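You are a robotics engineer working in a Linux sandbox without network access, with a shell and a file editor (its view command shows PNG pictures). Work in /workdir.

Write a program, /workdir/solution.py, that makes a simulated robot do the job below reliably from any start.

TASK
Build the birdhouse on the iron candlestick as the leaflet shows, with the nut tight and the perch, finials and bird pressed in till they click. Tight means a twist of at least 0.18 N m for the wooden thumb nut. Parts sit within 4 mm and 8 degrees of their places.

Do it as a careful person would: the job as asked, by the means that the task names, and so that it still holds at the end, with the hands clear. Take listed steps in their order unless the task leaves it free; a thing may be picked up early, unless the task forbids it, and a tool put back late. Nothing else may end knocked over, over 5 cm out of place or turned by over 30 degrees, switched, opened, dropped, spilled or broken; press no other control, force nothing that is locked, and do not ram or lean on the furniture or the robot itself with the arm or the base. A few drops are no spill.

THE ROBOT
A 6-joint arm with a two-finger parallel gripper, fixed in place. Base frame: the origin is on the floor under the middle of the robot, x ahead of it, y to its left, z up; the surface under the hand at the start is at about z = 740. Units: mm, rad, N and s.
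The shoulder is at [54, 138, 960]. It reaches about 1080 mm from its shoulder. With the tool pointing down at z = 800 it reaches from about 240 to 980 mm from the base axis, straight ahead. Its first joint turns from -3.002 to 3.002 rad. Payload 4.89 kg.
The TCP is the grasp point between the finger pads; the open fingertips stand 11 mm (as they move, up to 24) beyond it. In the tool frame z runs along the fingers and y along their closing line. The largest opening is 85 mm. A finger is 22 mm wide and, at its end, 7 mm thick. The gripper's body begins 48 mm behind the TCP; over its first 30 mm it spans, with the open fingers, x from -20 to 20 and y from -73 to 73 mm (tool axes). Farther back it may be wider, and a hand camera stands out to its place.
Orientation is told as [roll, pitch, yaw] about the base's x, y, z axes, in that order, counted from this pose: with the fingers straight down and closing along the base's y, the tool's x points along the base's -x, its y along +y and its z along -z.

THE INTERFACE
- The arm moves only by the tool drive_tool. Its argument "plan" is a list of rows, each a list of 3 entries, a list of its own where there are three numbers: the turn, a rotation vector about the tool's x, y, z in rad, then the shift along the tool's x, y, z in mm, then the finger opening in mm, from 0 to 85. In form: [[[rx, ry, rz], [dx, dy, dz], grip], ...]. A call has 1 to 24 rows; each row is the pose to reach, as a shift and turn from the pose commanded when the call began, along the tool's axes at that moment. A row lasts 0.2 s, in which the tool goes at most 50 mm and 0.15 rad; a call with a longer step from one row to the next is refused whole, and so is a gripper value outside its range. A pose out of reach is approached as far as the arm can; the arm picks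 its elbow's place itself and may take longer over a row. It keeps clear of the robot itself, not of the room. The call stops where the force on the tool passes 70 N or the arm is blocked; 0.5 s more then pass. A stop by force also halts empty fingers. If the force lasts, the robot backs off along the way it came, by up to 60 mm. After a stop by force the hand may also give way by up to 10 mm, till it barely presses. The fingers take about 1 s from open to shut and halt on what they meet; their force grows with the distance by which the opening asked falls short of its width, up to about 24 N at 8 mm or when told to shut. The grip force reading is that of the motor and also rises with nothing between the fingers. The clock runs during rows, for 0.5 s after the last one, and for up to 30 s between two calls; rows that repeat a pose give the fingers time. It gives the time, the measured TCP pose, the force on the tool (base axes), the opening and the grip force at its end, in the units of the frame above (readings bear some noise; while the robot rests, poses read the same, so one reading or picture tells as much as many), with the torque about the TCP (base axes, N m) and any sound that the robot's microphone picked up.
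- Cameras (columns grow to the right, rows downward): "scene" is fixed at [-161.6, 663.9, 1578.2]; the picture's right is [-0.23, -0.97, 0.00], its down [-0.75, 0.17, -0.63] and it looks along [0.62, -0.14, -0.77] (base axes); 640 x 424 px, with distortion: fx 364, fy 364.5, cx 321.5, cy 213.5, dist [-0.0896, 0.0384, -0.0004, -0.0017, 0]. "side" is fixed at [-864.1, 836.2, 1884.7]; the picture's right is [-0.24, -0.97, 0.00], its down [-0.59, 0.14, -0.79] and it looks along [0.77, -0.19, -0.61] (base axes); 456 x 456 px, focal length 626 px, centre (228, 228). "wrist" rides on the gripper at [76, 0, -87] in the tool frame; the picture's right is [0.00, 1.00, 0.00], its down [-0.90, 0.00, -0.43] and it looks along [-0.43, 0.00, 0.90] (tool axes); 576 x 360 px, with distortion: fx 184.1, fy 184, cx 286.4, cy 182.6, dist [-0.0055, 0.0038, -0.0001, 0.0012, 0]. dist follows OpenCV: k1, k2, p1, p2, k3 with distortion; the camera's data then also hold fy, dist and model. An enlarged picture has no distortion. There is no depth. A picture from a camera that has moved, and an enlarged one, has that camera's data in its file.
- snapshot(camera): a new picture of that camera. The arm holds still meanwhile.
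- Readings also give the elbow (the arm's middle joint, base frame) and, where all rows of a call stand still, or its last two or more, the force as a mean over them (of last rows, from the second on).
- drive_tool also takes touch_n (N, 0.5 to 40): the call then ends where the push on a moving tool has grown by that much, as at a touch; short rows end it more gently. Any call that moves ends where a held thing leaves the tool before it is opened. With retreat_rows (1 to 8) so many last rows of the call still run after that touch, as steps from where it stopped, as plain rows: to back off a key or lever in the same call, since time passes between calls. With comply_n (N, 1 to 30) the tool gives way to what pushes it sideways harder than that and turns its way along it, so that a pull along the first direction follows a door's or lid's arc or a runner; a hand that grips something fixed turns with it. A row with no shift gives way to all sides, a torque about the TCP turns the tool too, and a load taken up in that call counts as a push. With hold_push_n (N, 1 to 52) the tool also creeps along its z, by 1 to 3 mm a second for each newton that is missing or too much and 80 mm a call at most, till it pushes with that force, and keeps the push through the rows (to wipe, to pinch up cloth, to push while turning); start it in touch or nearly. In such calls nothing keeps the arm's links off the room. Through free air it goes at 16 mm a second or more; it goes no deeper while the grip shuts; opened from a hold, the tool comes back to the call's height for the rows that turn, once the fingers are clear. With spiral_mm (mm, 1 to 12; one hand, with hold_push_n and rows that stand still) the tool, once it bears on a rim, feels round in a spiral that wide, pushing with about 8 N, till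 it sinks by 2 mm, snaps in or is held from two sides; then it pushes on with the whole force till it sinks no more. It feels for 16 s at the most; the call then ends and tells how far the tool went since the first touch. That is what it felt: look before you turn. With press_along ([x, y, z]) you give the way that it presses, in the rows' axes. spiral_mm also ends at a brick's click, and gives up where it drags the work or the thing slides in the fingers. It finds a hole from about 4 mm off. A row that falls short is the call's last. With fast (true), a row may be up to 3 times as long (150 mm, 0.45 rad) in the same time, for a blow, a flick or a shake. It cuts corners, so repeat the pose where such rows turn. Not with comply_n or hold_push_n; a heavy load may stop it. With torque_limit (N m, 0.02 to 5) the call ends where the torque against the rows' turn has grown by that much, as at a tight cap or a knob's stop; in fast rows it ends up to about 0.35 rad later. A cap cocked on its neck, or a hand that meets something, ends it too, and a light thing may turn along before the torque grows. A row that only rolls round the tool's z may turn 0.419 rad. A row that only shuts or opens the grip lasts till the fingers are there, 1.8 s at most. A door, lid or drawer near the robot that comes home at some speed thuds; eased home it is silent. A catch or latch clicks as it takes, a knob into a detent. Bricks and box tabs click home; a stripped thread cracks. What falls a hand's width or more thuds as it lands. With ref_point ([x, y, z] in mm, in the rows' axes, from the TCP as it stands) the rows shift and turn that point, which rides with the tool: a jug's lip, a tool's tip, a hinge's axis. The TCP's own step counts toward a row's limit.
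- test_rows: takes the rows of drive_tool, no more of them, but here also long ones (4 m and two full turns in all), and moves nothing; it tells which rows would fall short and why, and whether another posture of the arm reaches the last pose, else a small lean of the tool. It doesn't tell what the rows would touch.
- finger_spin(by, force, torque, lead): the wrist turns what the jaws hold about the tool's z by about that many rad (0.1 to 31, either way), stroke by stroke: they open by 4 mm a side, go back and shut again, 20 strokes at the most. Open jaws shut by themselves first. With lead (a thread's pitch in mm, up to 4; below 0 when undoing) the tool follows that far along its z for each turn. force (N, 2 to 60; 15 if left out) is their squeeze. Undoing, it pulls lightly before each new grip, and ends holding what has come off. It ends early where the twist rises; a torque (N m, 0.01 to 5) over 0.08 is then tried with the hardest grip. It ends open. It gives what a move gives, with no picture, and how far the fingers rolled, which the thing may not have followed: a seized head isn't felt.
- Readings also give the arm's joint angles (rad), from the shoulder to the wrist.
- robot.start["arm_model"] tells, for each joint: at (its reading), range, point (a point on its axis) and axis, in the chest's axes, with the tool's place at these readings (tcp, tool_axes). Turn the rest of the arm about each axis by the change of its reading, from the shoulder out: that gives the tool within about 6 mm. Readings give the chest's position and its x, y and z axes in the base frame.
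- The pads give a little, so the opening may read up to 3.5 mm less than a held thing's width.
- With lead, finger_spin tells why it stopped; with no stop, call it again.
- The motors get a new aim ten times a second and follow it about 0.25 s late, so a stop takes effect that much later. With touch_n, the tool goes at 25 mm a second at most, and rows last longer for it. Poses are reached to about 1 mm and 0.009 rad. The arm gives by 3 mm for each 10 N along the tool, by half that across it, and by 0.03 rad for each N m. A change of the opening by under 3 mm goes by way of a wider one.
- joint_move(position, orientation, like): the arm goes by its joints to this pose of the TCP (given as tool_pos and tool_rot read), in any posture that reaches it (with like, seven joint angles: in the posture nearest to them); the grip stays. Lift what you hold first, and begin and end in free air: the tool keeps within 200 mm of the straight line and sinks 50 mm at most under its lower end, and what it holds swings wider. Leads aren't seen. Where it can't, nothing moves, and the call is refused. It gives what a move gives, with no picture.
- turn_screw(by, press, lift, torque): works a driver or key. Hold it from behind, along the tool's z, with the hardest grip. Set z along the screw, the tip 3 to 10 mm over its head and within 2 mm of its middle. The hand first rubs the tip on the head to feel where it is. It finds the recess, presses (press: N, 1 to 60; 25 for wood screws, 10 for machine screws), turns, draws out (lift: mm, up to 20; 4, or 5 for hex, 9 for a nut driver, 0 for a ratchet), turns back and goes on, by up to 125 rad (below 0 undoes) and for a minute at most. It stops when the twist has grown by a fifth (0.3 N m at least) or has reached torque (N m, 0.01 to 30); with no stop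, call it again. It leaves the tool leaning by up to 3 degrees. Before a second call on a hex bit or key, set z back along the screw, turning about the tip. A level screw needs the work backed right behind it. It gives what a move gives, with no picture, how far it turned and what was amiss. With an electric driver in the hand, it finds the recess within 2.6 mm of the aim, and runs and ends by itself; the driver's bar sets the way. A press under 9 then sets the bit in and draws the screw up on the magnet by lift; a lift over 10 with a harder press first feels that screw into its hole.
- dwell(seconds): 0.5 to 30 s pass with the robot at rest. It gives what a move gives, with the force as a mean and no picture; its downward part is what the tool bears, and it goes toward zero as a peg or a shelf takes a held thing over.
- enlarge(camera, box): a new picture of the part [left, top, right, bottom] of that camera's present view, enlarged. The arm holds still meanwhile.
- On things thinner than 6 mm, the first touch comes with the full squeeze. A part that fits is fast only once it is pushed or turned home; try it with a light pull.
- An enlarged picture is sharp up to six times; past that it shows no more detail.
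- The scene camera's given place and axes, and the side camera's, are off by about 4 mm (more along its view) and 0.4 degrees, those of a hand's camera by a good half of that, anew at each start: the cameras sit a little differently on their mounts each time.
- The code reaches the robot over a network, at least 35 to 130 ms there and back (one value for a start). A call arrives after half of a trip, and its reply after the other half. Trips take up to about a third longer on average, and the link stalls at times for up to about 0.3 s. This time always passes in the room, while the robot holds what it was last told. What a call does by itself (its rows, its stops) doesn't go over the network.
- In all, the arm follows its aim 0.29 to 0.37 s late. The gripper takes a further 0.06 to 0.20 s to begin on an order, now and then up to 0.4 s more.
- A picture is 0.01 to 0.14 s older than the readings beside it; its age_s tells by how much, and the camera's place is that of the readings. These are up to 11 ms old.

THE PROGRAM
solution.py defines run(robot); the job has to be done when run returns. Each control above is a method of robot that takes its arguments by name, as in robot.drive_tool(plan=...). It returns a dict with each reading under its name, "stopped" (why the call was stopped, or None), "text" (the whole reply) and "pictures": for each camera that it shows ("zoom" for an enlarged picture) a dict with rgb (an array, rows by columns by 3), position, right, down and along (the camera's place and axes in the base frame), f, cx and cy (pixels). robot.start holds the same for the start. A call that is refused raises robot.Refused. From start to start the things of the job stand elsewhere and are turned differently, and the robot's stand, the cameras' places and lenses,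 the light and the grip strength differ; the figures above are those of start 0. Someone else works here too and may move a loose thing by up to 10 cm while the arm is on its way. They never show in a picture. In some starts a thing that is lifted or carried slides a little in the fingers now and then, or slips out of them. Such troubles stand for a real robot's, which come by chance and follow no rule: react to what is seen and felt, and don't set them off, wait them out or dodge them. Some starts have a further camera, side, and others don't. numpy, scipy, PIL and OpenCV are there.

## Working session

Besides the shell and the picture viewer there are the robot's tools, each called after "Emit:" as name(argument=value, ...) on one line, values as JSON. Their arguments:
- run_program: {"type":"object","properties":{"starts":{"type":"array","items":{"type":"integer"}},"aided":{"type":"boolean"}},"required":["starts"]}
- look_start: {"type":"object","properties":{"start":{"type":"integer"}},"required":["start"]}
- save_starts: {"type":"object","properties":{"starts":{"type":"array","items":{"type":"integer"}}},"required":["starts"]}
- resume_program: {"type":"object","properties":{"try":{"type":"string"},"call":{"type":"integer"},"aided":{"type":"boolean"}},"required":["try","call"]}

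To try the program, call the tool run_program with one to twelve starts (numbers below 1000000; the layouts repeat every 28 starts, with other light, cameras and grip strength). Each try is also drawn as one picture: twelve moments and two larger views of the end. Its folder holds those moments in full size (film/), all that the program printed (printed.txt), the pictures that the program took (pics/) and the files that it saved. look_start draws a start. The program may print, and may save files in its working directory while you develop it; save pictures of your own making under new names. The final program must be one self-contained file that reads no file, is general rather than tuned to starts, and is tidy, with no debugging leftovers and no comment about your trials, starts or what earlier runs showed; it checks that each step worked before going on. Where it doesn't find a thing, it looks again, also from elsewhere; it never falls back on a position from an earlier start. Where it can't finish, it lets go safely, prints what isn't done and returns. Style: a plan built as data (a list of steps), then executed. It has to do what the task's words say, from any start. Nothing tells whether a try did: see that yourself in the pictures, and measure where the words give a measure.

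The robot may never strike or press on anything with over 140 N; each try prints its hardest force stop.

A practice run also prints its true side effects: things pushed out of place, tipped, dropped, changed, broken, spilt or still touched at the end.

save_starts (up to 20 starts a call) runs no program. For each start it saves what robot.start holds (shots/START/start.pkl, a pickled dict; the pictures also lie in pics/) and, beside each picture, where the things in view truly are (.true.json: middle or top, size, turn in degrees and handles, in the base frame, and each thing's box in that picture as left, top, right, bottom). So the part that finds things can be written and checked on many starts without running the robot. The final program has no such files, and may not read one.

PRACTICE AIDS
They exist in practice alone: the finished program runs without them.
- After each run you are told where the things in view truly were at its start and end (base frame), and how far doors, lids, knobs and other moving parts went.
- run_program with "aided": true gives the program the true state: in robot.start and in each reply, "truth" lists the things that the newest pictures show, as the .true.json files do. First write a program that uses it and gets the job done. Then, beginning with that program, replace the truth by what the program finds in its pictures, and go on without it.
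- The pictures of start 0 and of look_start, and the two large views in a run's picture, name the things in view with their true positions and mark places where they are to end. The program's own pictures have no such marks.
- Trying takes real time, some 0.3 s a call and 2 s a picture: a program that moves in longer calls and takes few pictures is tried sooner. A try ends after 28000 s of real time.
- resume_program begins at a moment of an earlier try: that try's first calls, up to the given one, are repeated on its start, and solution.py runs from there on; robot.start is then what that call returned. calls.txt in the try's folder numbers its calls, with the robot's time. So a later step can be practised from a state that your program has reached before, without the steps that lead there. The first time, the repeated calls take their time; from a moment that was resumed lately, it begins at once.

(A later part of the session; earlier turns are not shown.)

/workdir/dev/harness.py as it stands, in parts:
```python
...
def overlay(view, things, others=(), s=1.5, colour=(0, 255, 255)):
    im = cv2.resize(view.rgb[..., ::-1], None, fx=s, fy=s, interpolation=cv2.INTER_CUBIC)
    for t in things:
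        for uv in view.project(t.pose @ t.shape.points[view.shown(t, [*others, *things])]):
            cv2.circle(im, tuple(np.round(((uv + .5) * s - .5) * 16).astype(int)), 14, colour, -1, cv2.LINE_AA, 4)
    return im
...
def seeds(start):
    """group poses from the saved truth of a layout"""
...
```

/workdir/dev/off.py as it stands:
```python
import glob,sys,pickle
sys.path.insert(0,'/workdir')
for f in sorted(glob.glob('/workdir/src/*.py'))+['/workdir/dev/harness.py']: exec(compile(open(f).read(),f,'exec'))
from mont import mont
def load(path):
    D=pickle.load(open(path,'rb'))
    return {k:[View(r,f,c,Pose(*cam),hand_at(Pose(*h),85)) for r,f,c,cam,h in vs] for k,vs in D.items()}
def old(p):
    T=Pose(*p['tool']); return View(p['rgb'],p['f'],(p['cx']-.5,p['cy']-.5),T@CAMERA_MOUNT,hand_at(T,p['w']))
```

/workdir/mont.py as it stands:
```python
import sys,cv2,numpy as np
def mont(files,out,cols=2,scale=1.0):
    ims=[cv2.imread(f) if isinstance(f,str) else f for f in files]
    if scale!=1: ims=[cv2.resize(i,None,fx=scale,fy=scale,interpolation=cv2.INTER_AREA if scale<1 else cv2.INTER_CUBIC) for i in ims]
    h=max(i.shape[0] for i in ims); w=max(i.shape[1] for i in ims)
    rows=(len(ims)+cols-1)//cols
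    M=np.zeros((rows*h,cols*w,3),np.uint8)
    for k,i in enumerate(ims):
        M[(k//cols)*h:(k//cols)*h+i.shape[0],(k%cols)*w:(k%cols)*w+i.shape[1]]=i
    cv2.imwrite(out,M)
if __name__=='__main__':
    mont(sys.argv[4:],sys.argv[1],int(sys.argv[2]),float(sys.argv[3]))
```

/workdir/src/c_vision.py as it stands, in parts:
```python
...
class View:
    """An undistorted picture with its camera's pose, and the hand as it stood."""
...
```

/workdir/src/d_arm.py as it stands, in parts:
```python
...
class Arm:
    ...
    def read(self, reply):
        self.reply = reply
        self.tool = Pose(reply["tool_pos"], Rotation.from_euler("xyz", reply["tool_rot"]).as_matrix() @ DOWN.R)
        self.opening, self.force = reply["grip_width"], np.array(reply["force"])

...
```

```bash
cd /workdir && ls runs runs/017_start7 runs/017_start7/pics runs/017_start7/film; ls shots shots/0 shots/0/pics; ls pics | head -100; cat dev/e4.py dev/e5.py dev/e6.py dev/e3.py
```

```text
runs:
002_start1
003_start0
004_start0
005_start0
006_start0
007_start0
008_start0
009_start0
010_start0
011_start0
012_start0
013_start0
014_start0
015_start0
016_start0
016_start1
016_start2
016_start3
016_start4
016_start5
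017_start1
017_start10
017_start7

runs/017_start7:
cal.pkl
calls.txt
film
film.png
pics
printed.txt
solution.py
v001_gable_rack.jpg
v002_front_gable.jpg
v003_scene.jpg
v004_scene.jpg
v005_held.jpg
v006_held.jpg
v007_gable_rack.jpg
v008_back_gable.jpg
v009_scene.jpg
v010_scene.jpg
v011_held.jpg
v012_scene.jpg
v013_held.jpg
views.pkl

runs/017_start7/film:
00_0s.png
01_5s.png
02_11s.png
03_17s.png
04_22s.png
05_27s.png
06_34s.png
07_43s.png
08_49s.png
09_55s.png
10_61s.png
11_64s.png

runs/017_start7/pics:
000_scene.json
000_scene.png
000_side.json
000_side.png
000_wrist.json
000_wrist.png
004_zoom.json
004_zoom.png
005_zoom.json
005_zoom.png
006_zoom.json
006_zoom.png
007_zoom.json
007_zoom.png
008_zoom.json
008_zoom.png
009_zoom.json
009_zoom.png
013_zoom.json
013_zoom.png
017_zoom.json
017_zoom.png
020_zoom.json
020_zoom.png
024_zoom.json
024_zoom.png
025_zoom.json
025_zoom.png
029_zoom.json
029_zoom.png
030_zoom.json
030_zoom.png
034_zoom.json
034_zoom.png
037_zoom.json
037_zoom.png
038_zoom.json
038_zoom.png
041_zoom.json
041_zoom.png
048_zoom.json
048_zoom.png
049_zoom.json
049_zoom.png
053_zoom.json
053_zoom.png
056_zoom.json
056_zoom.png
057_zoom.json
057_zoom.png
062_zoom.json
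062_zoom.png
063_zoom.json
063_zoom.png
shots:
0
1
10
11
12
13
2
3
4
5
6
7
8
9

shots/0:
pics
start.pkl

shots/0/pics:
000_scene.json
000_scene.png
000_scene.true.json
000_side.json
000_side.png
000_side.true.json
000_wrist.json
000_wrist.png
000_wrist.true.json
START=0
def run(robot):
    L=Lab(robot,START,'/workdir/runs/012_start0/cal.pkl'); a=L.a; W=L.W
    c=W['candlestick']; f=W['floor']; az=polar(c.pose.p)[1]
    L.travel(L.camera_at(c.pose@[0,0,50],240,az,0,10),960); a.rest(); L.locate(['candlestick'])
    seat=min((c.pose@at(z=SEAT_Z,yaw=k*90) for k in range(4)),key=lambda P:abs((P.yaw()+90-az+180)%360-180))
    g=pinch((0,-63.2,2.5),40,90)
    for k in range(3):
        P0=f.pose; L.pick('floor',g,['floor'],65,30)
        if not L.travel((seat@L.inhand.inverse()).moved(Z*30),960,10): break
        L.held=None; f.pose=P0; a.set_grip(85); L.travel((P0@g).moved(Z*120),960); L.locate(['floor'],ON_TABLE,20)
    a.rest(); say(a,'hover'); v=L.inspect((2,2,2,3,3,3)); L.locate(['candlestick'],view=v); L.side(seat.p)
    L.save('floor_hover')
    T=seat@L.inhand.inverse(); print('target',T@DOWN.inverse())
    a.follow([T.moved(Z*15)]); say(a,'over')
    a.follow([T.moved(-Z*3)],2,touch_n=6); say(a,'down')
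    a.rest(1); say(a); L.side(seat.p)
    L.all(); L.held=None; a.set_grip(55); say(a,'open'); a.follow([a.aim.moved(Z*90)]); a.rest(); L.locate(['floor'],ANYWHERE); print('vs seat',seat.inverse()@f.pose)
    L.save('floor')
    n=W['nut']; n.pose=at(*n.pose.p,az); g=pinch((0,0,3),34)
    L.pick('nut',g,['nut'],65,30,(20,20,.3,.1,.1,.01))
    T=at(*(f.pose@[0,0,STUD_Z-SEAT_Z]),az)@L.inhand.inverse()
    L.travel(T.moved(Z*15),960); a.rest(); L.inspect((3,1,3,.1,.1,.1)); L.save('nut_hover'); T=at(*(f.pose@[0,0,STUD_Z-SEAT_Z]),az)@L.inhand.inverse(); print('target',T@DOWN.inverse())
    a.follow([T.moved(-Z*10)],2,touch_n=4); say(a,'down'); L.save('nut_touch'); L.held=None
    for k in range(4):
        a.read(robot.finger_spin(by=31,force=15,torque=0.25,lead=1.25)); say(a,'spin')
        if a.reply['stopped']: break
    a.aim=a.tool; a.grip=60; a.follow([a.aim.moved(Z*100)]); a.rest(); L.locate(['floor'],ANYWHERE); print('vs seat',seat.inverse()@f.pose); n.pose=f.pose; L.locate(['nut'],(3,3,3,.1,.1,.1)); L.side(seat.p)
    L.save('nut')
START=0
def run(robot):
    t0=_time.time()
    L=Lab(robot,START,'/workdir/runs/014_start0/nut.pkl'); a=L.a; W=L.W; f=W['floor']; W['nut'].pose=f.pose
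    house=['floor','nut']; rack=['gable rack','front gable','back gable']
    for n,local in(('front gable',at(0,-GABLE_Y)),('back gable',at(0,GABLE_Y,0,180))):
        g=choose(W[n].pose,f.pose@local,[pinch((0,0,PEAK_Z-25),12,y) for y in(0,180)])
        L.pick(n,g,rack,40,25,own=(1,1,.3,2,.3,1),h=1040); rack.remove(n); L.inspect((3,.3,3,.5,4,.5))
        L.put(local,'floor',house,11,30,h=1100); house.append(n); print('real',_time.time()-t0)
    rack=['wall rack','wall 1','wall 2']
    for n,local in(('wall 1',at(WALL_X,0,0,90)),('wall 2',at(-WALL_X,0,0,90))):
        g=choose(W[n].pose,f.pose@local,[pinch((0,0,77-22),6,y) for y in(0,180)])
        L.pick(n,g,rack,35,25,own=(1,1,.3,3,.3,1),h=1040); rack.remove(n); L.inspect((3,.3,3,.5,4,.5))
        L.put(local,'floor',house,82,18,h=1080,hover=15); house.append(n); print('real',_time.time()-t0)
def run(robot):
    t0=_time.time(); S=which(robot); L=Lab(robot,S); a=L.a; W=L.W
    c=robot.start['pictures']['scene']; p=np.array(c['position']); al=np.array(c['along']); az=polar(p+al*(740-p[2])/al[2])[1]
    L.travel(L.camera_at(SHOULDER*[1,1,0]+turn('z',az)@[780,0,740],600,az,-20,15),1100); a.rest()
    dump({'tiles':[a.enlarge([x,y,x+192,y+120]) for y in(0,120) for x in(0,192,384)]})
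    G={'floor':((0,-63.2,2.5),40,(90,270),65),'nut':((0,0,3),34,(0,90,180,270),60),'roof':((0,0,74),19,(90,270),45),'picket':((0,0,24),6,(0,180),28),'wall':((0,0,52),6,(0,180),28),'finial':((0,0,6),17,(0,180),35)}
    lost=set(); log=[]
    for n in ['floor','nut','picket 1','picket 2','roof','wall 1','finial 1','floor','nut','picket 4','roof']:
        if n in lost or n not in W: continue
        pt,w,ys,op=G[n.split()[0]]; T=best_roll([W[n].pose@pinch(pt,w,y) for y in ys])
        if not reachable(T.moved(Z*30)): continue
        a.grip=op; L.travel(T.moved(Z*30),940); a.follow([T],20); a.set_grip(0); T=a.aim; w0=a.opening; o=f'{n} w{w0} gf{a.reply["gripper_force"]} t{a.reply["time_s"]}:'
        top=rise(T.moved(Z*30),T.p[2]+130); far=(turn('z',8)@top[-1]); far=far.moved(-40*outward(far.p))
        for tag,path,st in(('25',[T.moved(Z*25)],15),('130',top,30),('carry',[far,top[-1]],40),('back',top[::-1]+[T.moved(Z*18)],30)):
            r=a.follow(path,st)
            if r or a.opening<w0-2.5: o+=f' LOST in {tag} z+{a.tool.p[2]-T.p[2]:.0f} w{a.opening} {(r or "")[:20]} {a.reply.get("heard")}'; lost.add(n); break
        else:
            a.follow([T.moved(-Z*2)],5,touch_n=3); o+=f' back at {a.tool.p[2]-T.p[2]:.1f}'
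        a.set_grip(op); print(o)
    print('layout',S,'real',_time.time()-t0,'robot',a.reply['time_s'])
START=0
def run(robot):
    L=Lab(robot,START); a=L.a; W=L.W
    L.calibrate(); L.save('cal')
    c=W['candlestick']; f=W['floor']; az=polar(c.pose.p)[1]
    L.travel(L.camera_at(c.pose@[0,0,50],240,az,0,10),960); a.rest(); L.locate(['candlestick'])
    seat=min((c.pose@at(z=SEAT_Z,yaw=k*90) for k in range(4)),key=lambda P:abs((P.yaw()+90-az+180)%360-180))
    g=pinch((0,-63.2,2.5),16.5,90)
    G=f.pose@g
    L.travel(G.moved(Z*90),960); a.set_grip(45); L.locate(['floor'])
    G=f.pose@g; a.follow([G.moved(Z*25),G],20); say(a,'at'); a.set_grip(0); say(a,'closed'); L.hold('floor')
    a.follow([G.moved(Z*40)],10); a.rest(2); say(a,'lifted'); L.inspect((2,2,2,3,3,3)); a.rest(5); L.inspect((2,2,2,3,3,3))
    T=seat@L.inhand.inverse()
    L.travel(T.moved(Z*30),960); a.rest(); say(a,'hover'); v=L.inspect((2,2,2,3,3,3)); L.locate(['candlestick'],view=v); L.side(seat.p)
    L.save('floor_hover')
    T=seat@L.inhand.inverse(); print('target',T@DOWN.inverse())
    a.follow([T.moved(Z*15)]); say(a,'over')
    a.follow([T.moved(-Z*3)],2,touch_n=6); say(a,'down'); print(a.reply['text'])
    a.rest(1); say(a); L.side(seat.p)
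    L.all(); L.held=None; a.set_grip(40); say(a,'open'); a.follow([a.aim.moved(Z*90)]); a.rest(); L.locate(['floor'],ANYWHERE); print('vs seat',seat.inverse()@f.pose)
    L.save('floor')
    n=W['nut']; n.pose=at(*n.pose.p,az); g=pinch((0,0,3),34)
    L.travel((n.pose@g).moved(Z*90),960); a.set_grip(65); L.locate(['nut'],(20,20,.3,.1,.1,.01)); G=n.pose@g
    a.follow([G.moved(Z*30),G],20); a.set_grip(0); say(a,'closed'); L.hold('nut'); a.follow([G.moved(Z*40)],20); L.inspect()
    T=at(*(f.pose@[0,0,STUD_Z-SEAT_Z]),az)@L.inhand.inverse()
    L.travel(T.moved(Z*15),960); a.rest(); L.inspect(); L.save('nut_hover'); print('target',T@DOWN.inverse())
    a.follow([T.moved(-Z*10)],2,touch_n=4); say(a,'down'); L.side(seat.p,120); L.save('nut_touch')
    for k in range(4):
        a.read(robot.finger_spin(by=20,force=15,torque=0.25,lead=1.25)); say(a,'spin'); print(a.reply['text']); L.side(seat.p,120)
```

View /workdir/start0/pics/000_scene.png

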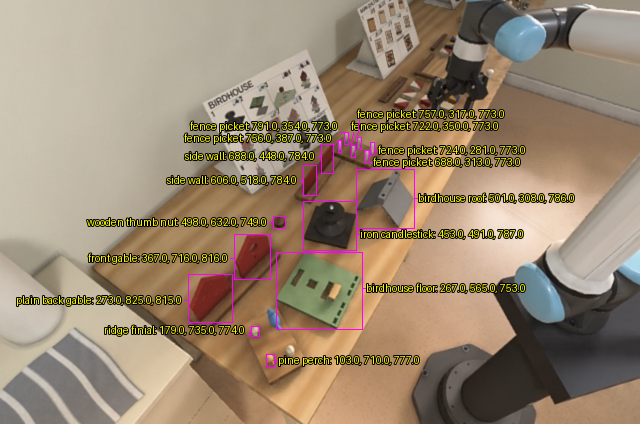

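```bash
cd /workdir && python3 mont.py /tmp/m1.png 3 0.75 runs/017_start7/v00[1-6]*.jpg && cat runs/017_start7/printed.txt && cat > /tmp/t.py <<'E'
exec(open('/workdir/dev/off.py').read())
for r in ['016_start3','017_start7']:
    V=load(f'/workdir/runs/{r}/views.pkl')['tiles']
    for v in V: print(v.rgb.shape,v.focal,v.centre,v.camera)
    im=np.vstack([np.hstack([v.rgb for v in V[:3]]),np.hstack([v.rgb for v in V[3:]])])
    cv2.imwrite(f'/tmp/tiles_{r}.png',im[...,::-1])
E
python3 /tmp/t.py; ls runs/002_start1 runs/002_start1/pics
```

```text
cal <[ 0.9   1.21 -4.23] [ 0.02 -0.16  0.06]> <[380.9  732.79 752.32] [  -0.04   -0.03 -136.83]>
SAVED cal at t 27.1
front gable lean 20 w 13.670452452710581
locate gable rack <[-0.71  0.05 -0.17] [0.07 0.   0.02]> q 0.63
locate front gable <[-0.26  0.07 -0.12] [ 0.01  0.14 -0.07]> q 0.67
closed | t 35.8 <[474.6 889.9 900.5] [-20.11   0.11 144.04]> F [ 0.5 -0.2 -0.8] T [0.06, -0.01, -0.01] w 11.9 gf 34.8 stop  {'mean force': [0.35, 0.15, 0.32]}
lifted | t 38.6 <[474.4 890.  913.9] [-20.     0.11 143.98]> F [ 0.5 -0.4 -1. ] T [0.04, 0.01, 0.01] w 11.9 gf 35.0 stop  {'mean force': [0.28, -0.3, -0.66]}
locate front gable <[ 0.33 -0.46 -0.55] [-0.17 -0.29  0.07]> q 0.81
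   in hand <[  0.01  41.03 135.51] [159.8    0.03   0.01]>
wait | t 43.5 <[474.4 890.  913.9] [-20.     0.11 143.98]> F [ 0.5  0.3 -0.3] T [-0.03, 0.01, -0.02] w 11.9 gf 34.5 stop  {'mean force': [0.0, -0.09, -0.72]}
locate front gable <[ 0.03 -0.08 -0.02] [-0.03  0.   -0.01]> q 0.79
   in hand <[  0.04  41.11 135.5 ] [159.77   0.04   0.02]>
back | t 45.4 <[475.4 889.6 900.7] [-20.4   -0.06 143.98]> F [ 0.6 -0.4  0. ] T [0.01, -0.02, -0.02] w 11.9 gf 34.7 stop  
back gable lean 30 w 16.892304845413264
locate gable rack <[0.77 0.2  0.01] [-0.03 -0.02  0.12]> q 0.61
locate back gable <[-0.6   0.15 -0.07] [ 0.16  0.04 -0.24]> q 0.77
closed | t 56.2 <[356.5 971.4 894.9] [-30.31  -0.29 143.98]> F [ 1.1 -0.2  0. ] T [0.03, -0.02, 0.05] w 15.4 gf 0.1 stop  {'mean force': [0.18, -0.09, -0.2]}
lifted | t 59.0 <[356.5 972.4 907.9] [-30.31  -0.29 143.98]> F [-0.3 -0.2  0.7] T [0.0, 0.01, -0.02] w 15.4 gf 0.1 stop  {'mean force': [0.01, 0.01, 0.28]}
locate back gable <[ 1.87 -4.09 -2.18] [ 0.54  0.14 -0.66]> q 0.58
   in hand <[  2.36  62.4  122.61] [150.43   0.48   0.58]>
firm | t 63.7 <[354.8 968.7 936.7] [-30.48   0.23 143.98]> F [-0.1  0.2 -0.1] T [-0.01, 0.02, 0.0] w 0.0 gf 28.3 stop  {'mean force': [0.11, -0.35, 0.0]}
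locate back gable <[ 0.6  -2.72 -1.52] [-0.24  0.62 -1.7 ]> q 0.44
   in hand <[  2.92  65.52 122.58] [150.22   0.78   2.36]>
(358, 576, 3) 545.8 [850.6 542.2] <[ 363.74  365.47 1257.17] [134.62   0.11 140.04]>
(358, 576, 3) 548.1 [283.4 544.4] <[ 363.74  365.47 1257.17] [134.62   0.11 140.04]>
(358, 576, 3) 545.8 [-279.6  540.8] <[ 363.74  365.47 1257.17] [134.62   0.11 140.04]>
(358, 576, 3) 547.4 [852.7 186.3] <[ 363.74  365.47 1257.17] [134.62   0.11 140.04]>
(358, 576, 3) 547.8 [283.2 186.4] <[ 363.74  365.47 1257.17] [134.62   0.11 140.04]>
(358, 576, 3) 549.2 [-284.1  186.4] <[ 363.74  365.47 1257.17] [134.62   0.11 140.04]>
(358, 576, 3) 545.8 [850.6 542.2] <[ 384.8   346.65 1256.97] [134.39  -0.11 136.96]>
(358, 576, 3) 548.1 [283.4 544.4] <[ 384.8   346.65 1256.97] [134.39  -0.11 136.96]>
(358, 576, 3) 545.8 [-279.6  540.8] <[ 384.8   346.65 1256.97] [134.39  -0.11 136.96]>
(358, 576, 3) 547.4 [852.7 186.3] <[ 384.8   346.65 1256.97] [134.39  -0.11 136.96]>
(358, 576, 3) 547.8 [283.2 186.4] <[ 384.8   346.65 1256.97] [134.39  -0.11 136.96]>
(358, 576, 3) 549.2 [-284.1  186.4] <[ 384.8   346.65 1256.97] [134.39  -0.11 136.96]>
runs/002_start1:
pics

runs/002_start1/pics:
000_scene.json
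000_scene.png
000_side.json
000_side.png
000_wrist.json
000_wrist.png
```

View /tmp/m1.png

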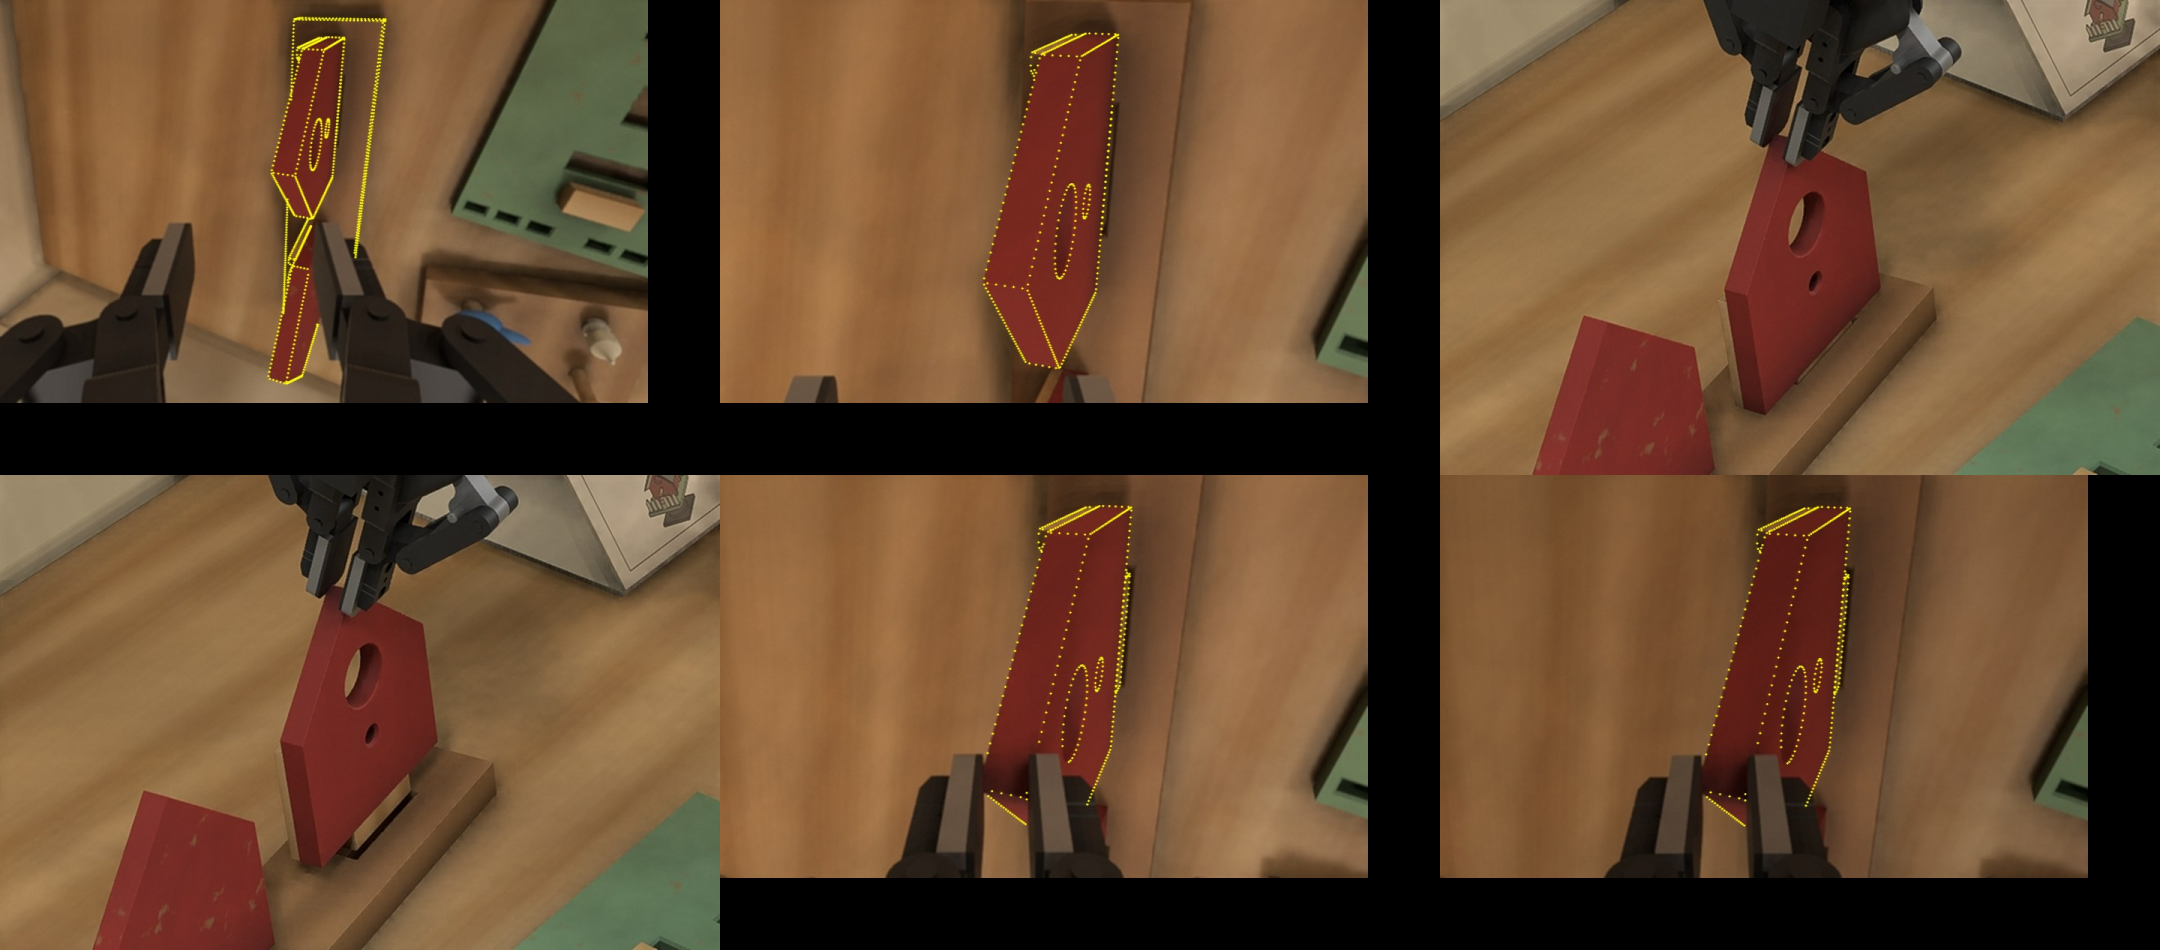

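View /tmp/tiles_017_start7.png

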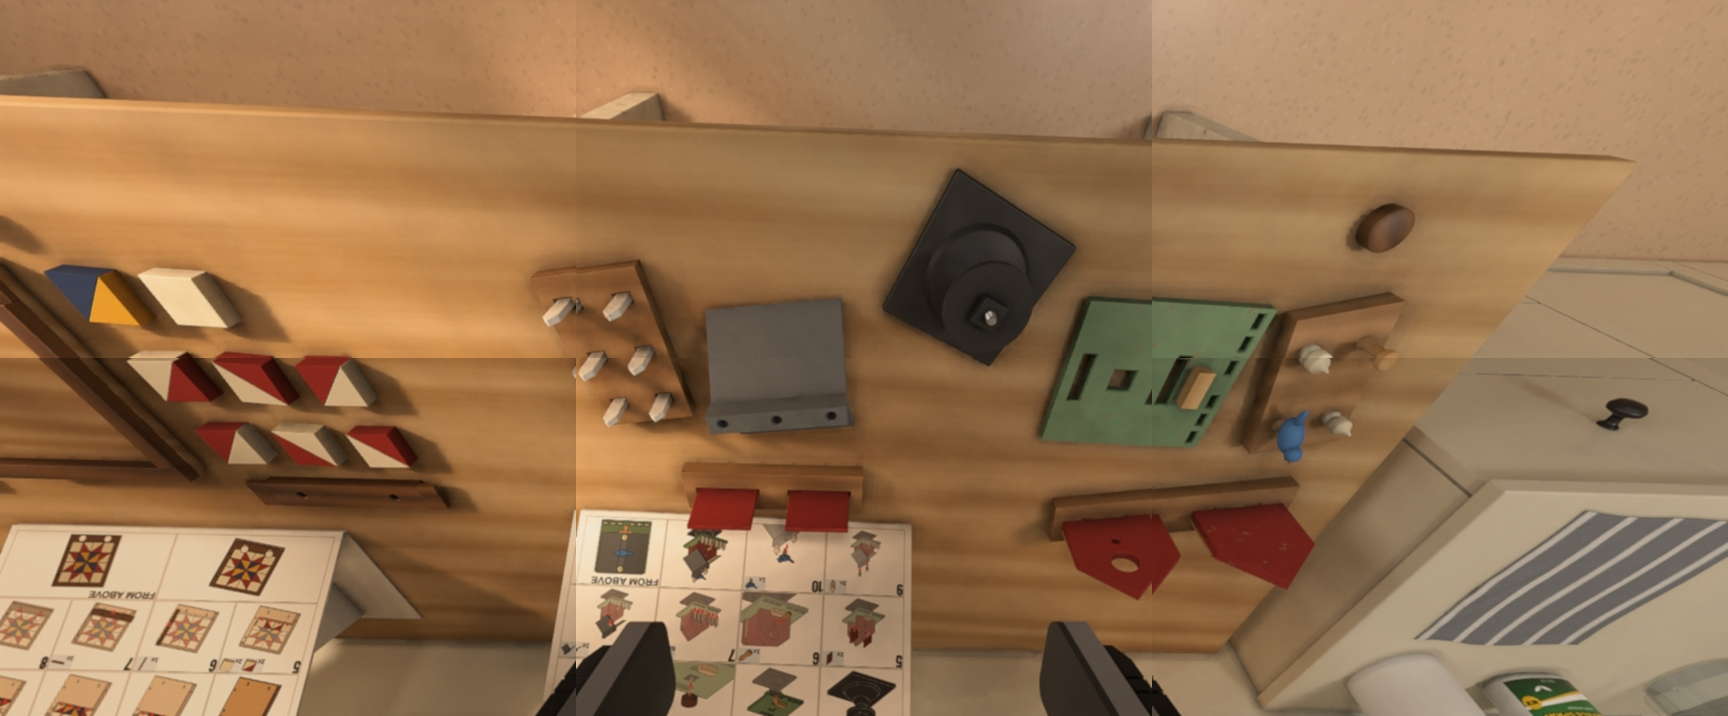

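```bash
cd /workdir && ls runs/003_start0 runs/003_start0/pics runs/004_start0/pics; cat runs/003_start0/solution.py; ls runs/00[4-9]_start0 runs/010_start0
```

```text
runs/003_start0:
calls.txt
film
film.png
pics
printed.txt
solution.py

runs/003_start0/pics:
000_scene.json
000_scene.png
000_side.json
000_side.png
000_wrist.json
000_wrist.png
001_zoom.json
001_zoom.png
002_zoom.json
002_zoom.png
003_zoom.json
003_zoom.png
004_zoom.json
004_zoom.png
005_zoom.json
005_zoom.png
006_zoom.json
006_zoom.png
007_zoom.json
007_zoom.png
008_zoom.json
008_zoom.png
009_zoom.json
009_zoom.png
010_zoom.json
010_zoom.png
011_zoom.json
011_zoom.png
012_zoom.json
012_zoom.png

runs/004_start0/pics:
000_scene.json
000_scene.png
000_side.json
000_side.png
000_wrist.json
000_wrist.png
003_wrist.json
003_wrist.png
004_zoom.json
004_zoom.png
005_zoom.json
005_zoom.png
006_zoom.json
006_zoom.png
007_zoom.json
007_zoom.png
008_zoom.json
008_zoom.png
009_zoom.json
009_zoom.png
010_zoom.json
010_zoom.png
011_zoom.json
011_zoom.png
012_zoom.json
012_zoom.png
import numpy as np
def run(robot):
    print([m for m in dir(robot) if not m.startswith('_')])
    for t in robot.start.get('truth',[]): print(t)
    for box in ([195,45,345,175],[200,70,280,150],[260,45,340,125],[220,110,300,180],[270,90,345,165],[270,240,370,335],[180,225,280,330],[235,295,315,385],[295,190,365,255],[345,160,425,235],[290,120,390,205],[262,206,296,238]):
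        r=robot.enlarge(camera='scene',box=box)
        print({k:(v if k!='rgb' else v.shape) for k,v in r['pictures']['zoom'].items()})
    print(r['text'])
runs/004_start0:
calls.txt
film
film.png
pics
printed.txt
solution.py

runs/005_start0:
calls.txt
film
film.png
pics
printed.txt
solution.py

runs/006_start0:
calls.txt
film
film.png
pics
printed.txt
solution.py
survey.pkl

runs/007_start0:
calls.txt
film
film.png
pics
printed.txt
solution.py

runs/008_start0:
calls.txt
film
film.png
log.pkl
pics
printed.txt
solution.py

runs/009_start0:
calls.txt
film
film.png
pics
printed.txt
solution.py

runs/010_start0:
calls.txt
film
film.png
pics
printed.txt
solution.py
survey.pkl
```

```bash
cd /workdir && cat runs/004_start0/solution.py | tail -20; cat runs/005_start0/solution.py | tail -20; ls runs/005_start0/pics; python3 mont.py /tmp/m1.png 3 1.1 runs/005_start0/pics/*zoom.png
```

```text
        return d['pictures'][cam]
    def zoom(s,box,cam='wrist'):
        d=s.r.enlarge(camera=cam,box=[float(b) for b in box]); s.lastsnap=d
        return d['pictures']['zoom']
CAM=np.array([76.,0,-87.]); CAMDIR=np.array([-0.43,0,0.9028])
def look_pose(target,dist,R):
    return np.asarray(target,float)-R@(CAM+CAMDIR*dist)
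def run(robot):
    a=Arm(robot)
    R=down(rad(48),rad(-30))
    p=look_pose([735,640,860],330,R)
    print(p)
    a.go([p[0],p[1],1080],R); a.say()
    print(a.d['text']); print(a.d.keys(), a.d['pictures'].keys())
    a.go(p,R); a.say()
    a.snap()
    print(a.lastsnap['text'])
    for y in (70,140,210):
        for x in (140,240,340):
            a.zoom([x,y,x+120,y+75])
    def snap(s,cam='wrist'):
        d=s.r.snapshot(camera=cam); s.lastsnap=d
        return d['pictures'][cam]
    def zoom(s,box,cam='wrist'):
        d=s.r.enlarge(camera=cam,box=[float(b) for b in box]); s.lastsnap=d
        return d['pictures']['zoom']
CAM=np.array([76.,0,-87.]); CAMDIR=np.array([-0.43,0,0.9028])
def look_pose(target,dist,R):
    return np.asarray(target,float)-R@(CAM+CAMDIR*dist)
def run(robot):
    a=Arm(robot)
    R=down(rad(42),rad(-42))
    p=look_pose([820,575,885],290,R)
    print(p)
    a.go([p[0],p[1],1100],R); a.say()
    a.go(p,R); a.say()
    a.snap()
    for y in (55,105,155):
        for x in (175,245,315):
            a.zoom([x,y,x+96,y+60])
000_scene.json
000_scene.png
000_side.json
000_side.png
000_wrist.json
000_wrist.png
003_wrist.json
003_wrist.png
004_zoom.json
004_zoom.png
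005_zoom.json
005_zoom.png
006_zoom.json
006_zoom.png
007_zoom.json
007_zoom.png
008_zoom.json
008_zoom.png
009_zoom.json
009_zoom.png
010_zoom.json
010_zoom.png
011_zoom.json
011_zoom.png
012_zoom.json
012_zoom.png
```

View /tmp/m1.png

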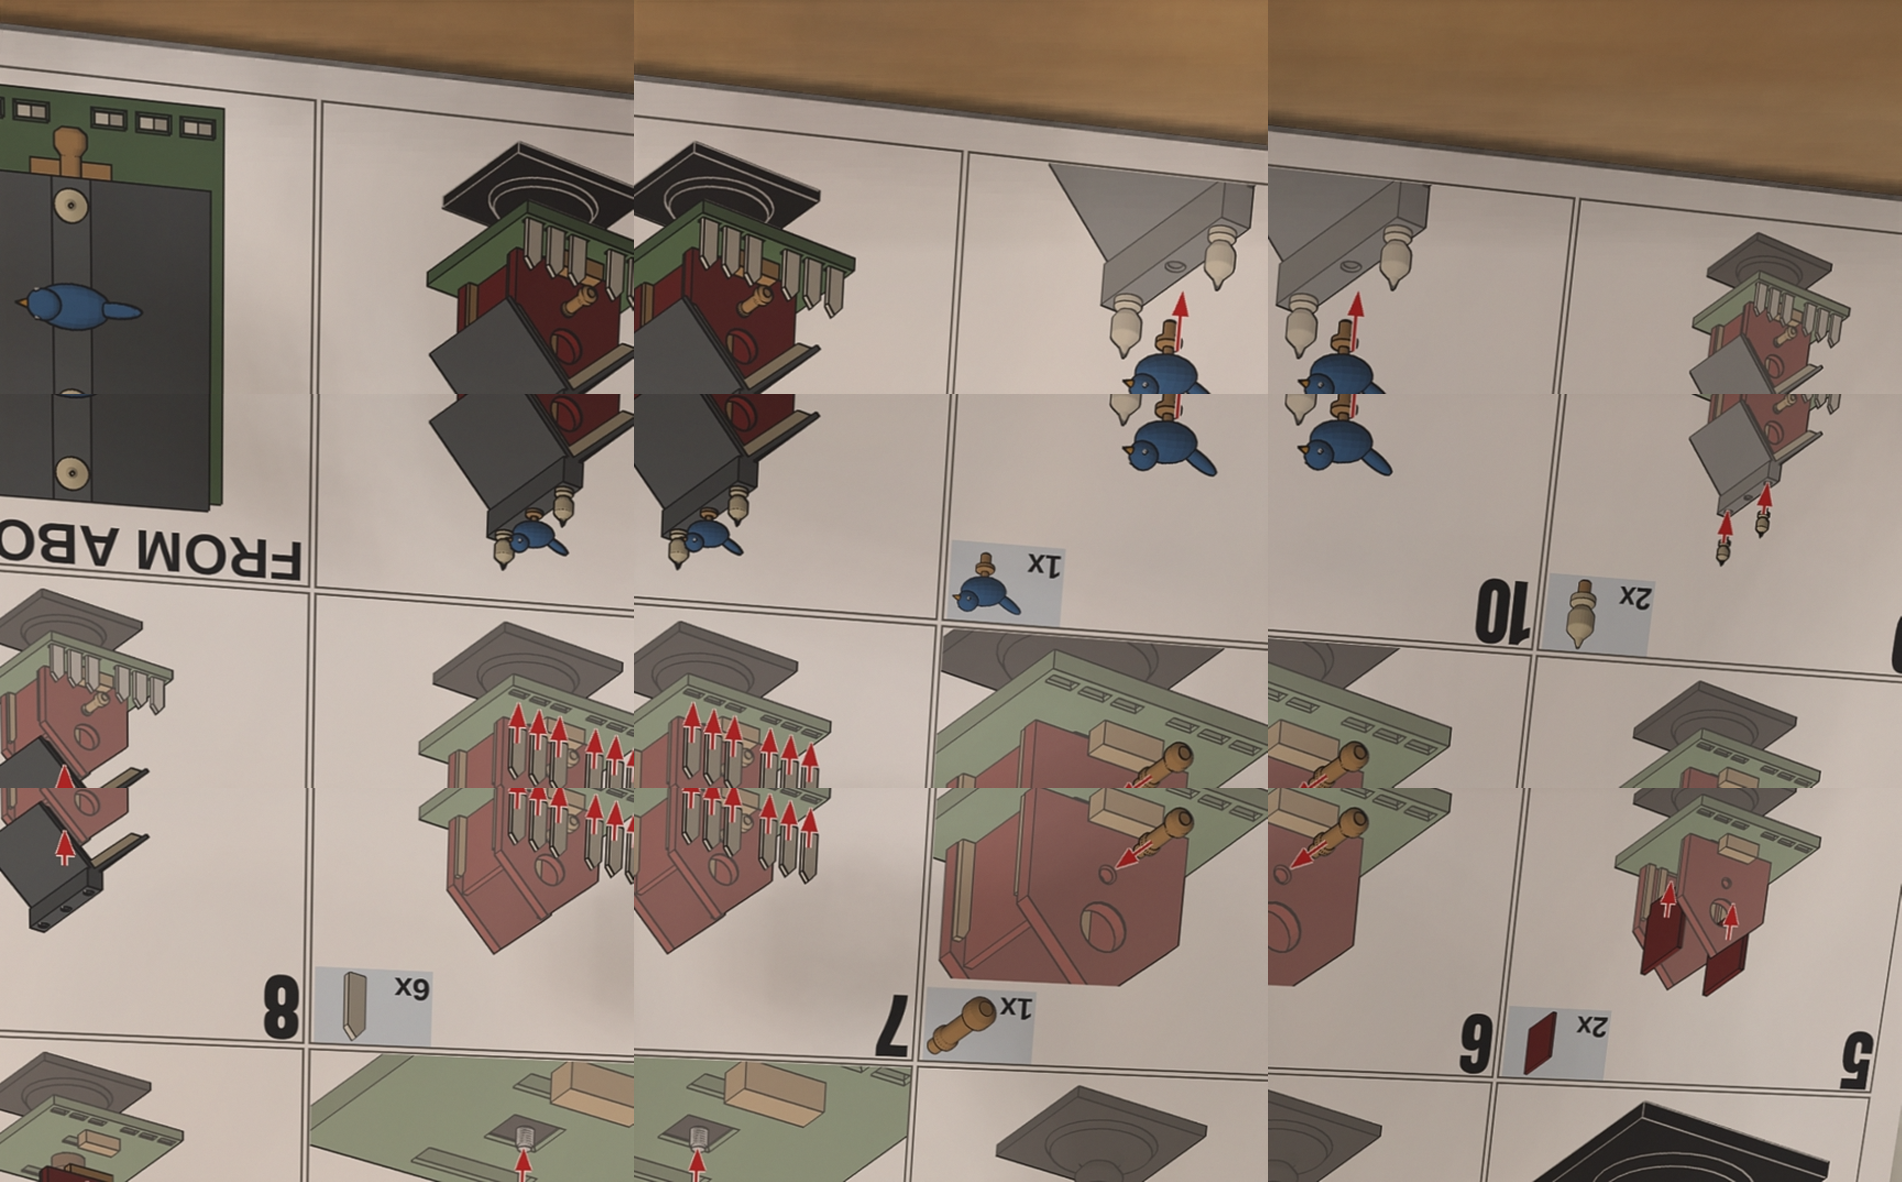

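```bash
cd /workdir && cat > dev/c1.py <<'E'
exec(open('/workdir/dev/off.py').read())
def mosaic(V):
    f=548.; c=np.array([850.,540.]); out=np.zeros((712,1716,3),np.uint8)
    for v in V:
        k=f/v.focal; M=np.c_[np.eye(2)*k,c-k*v.centre]
        cv2.warpAffine(v.rgb,M,out.shape[1::-1],out,cv2.INTER_LINEAR,cv2.BORDER_TRANSPARENT)
    return View(out,f,c,V[0].camera,V[0].hand)
RUNS={0:'016_start0',1:'016_start1',2:'016_start2',3:'016_start3',4:'016_start4',5:'016_start5',7:'017_start7',10:'017_start10'}
if __name__=='__main__':
  for s,r in RUNS.items():
    v=mosaic(load(f'/workdir/runs/{r}/views.pkl')['tiles']); W=seeds(s)
    cv2.imwrite(f'/tmp/ov{s}.png',overlay(v,list(W.values()),s=1)[::-1,::-1])
    cv2.imwrite(f'/tmp/raw{s}.png',v.rgb[::-1,::-1,::-1])
E
python3 dev/c1.py && python3 mont.py /tmp/m1.png 2 0.6 /tmp/raw{0,1,2,3,4,5,7,10}.png
```

```text
(no output)
```

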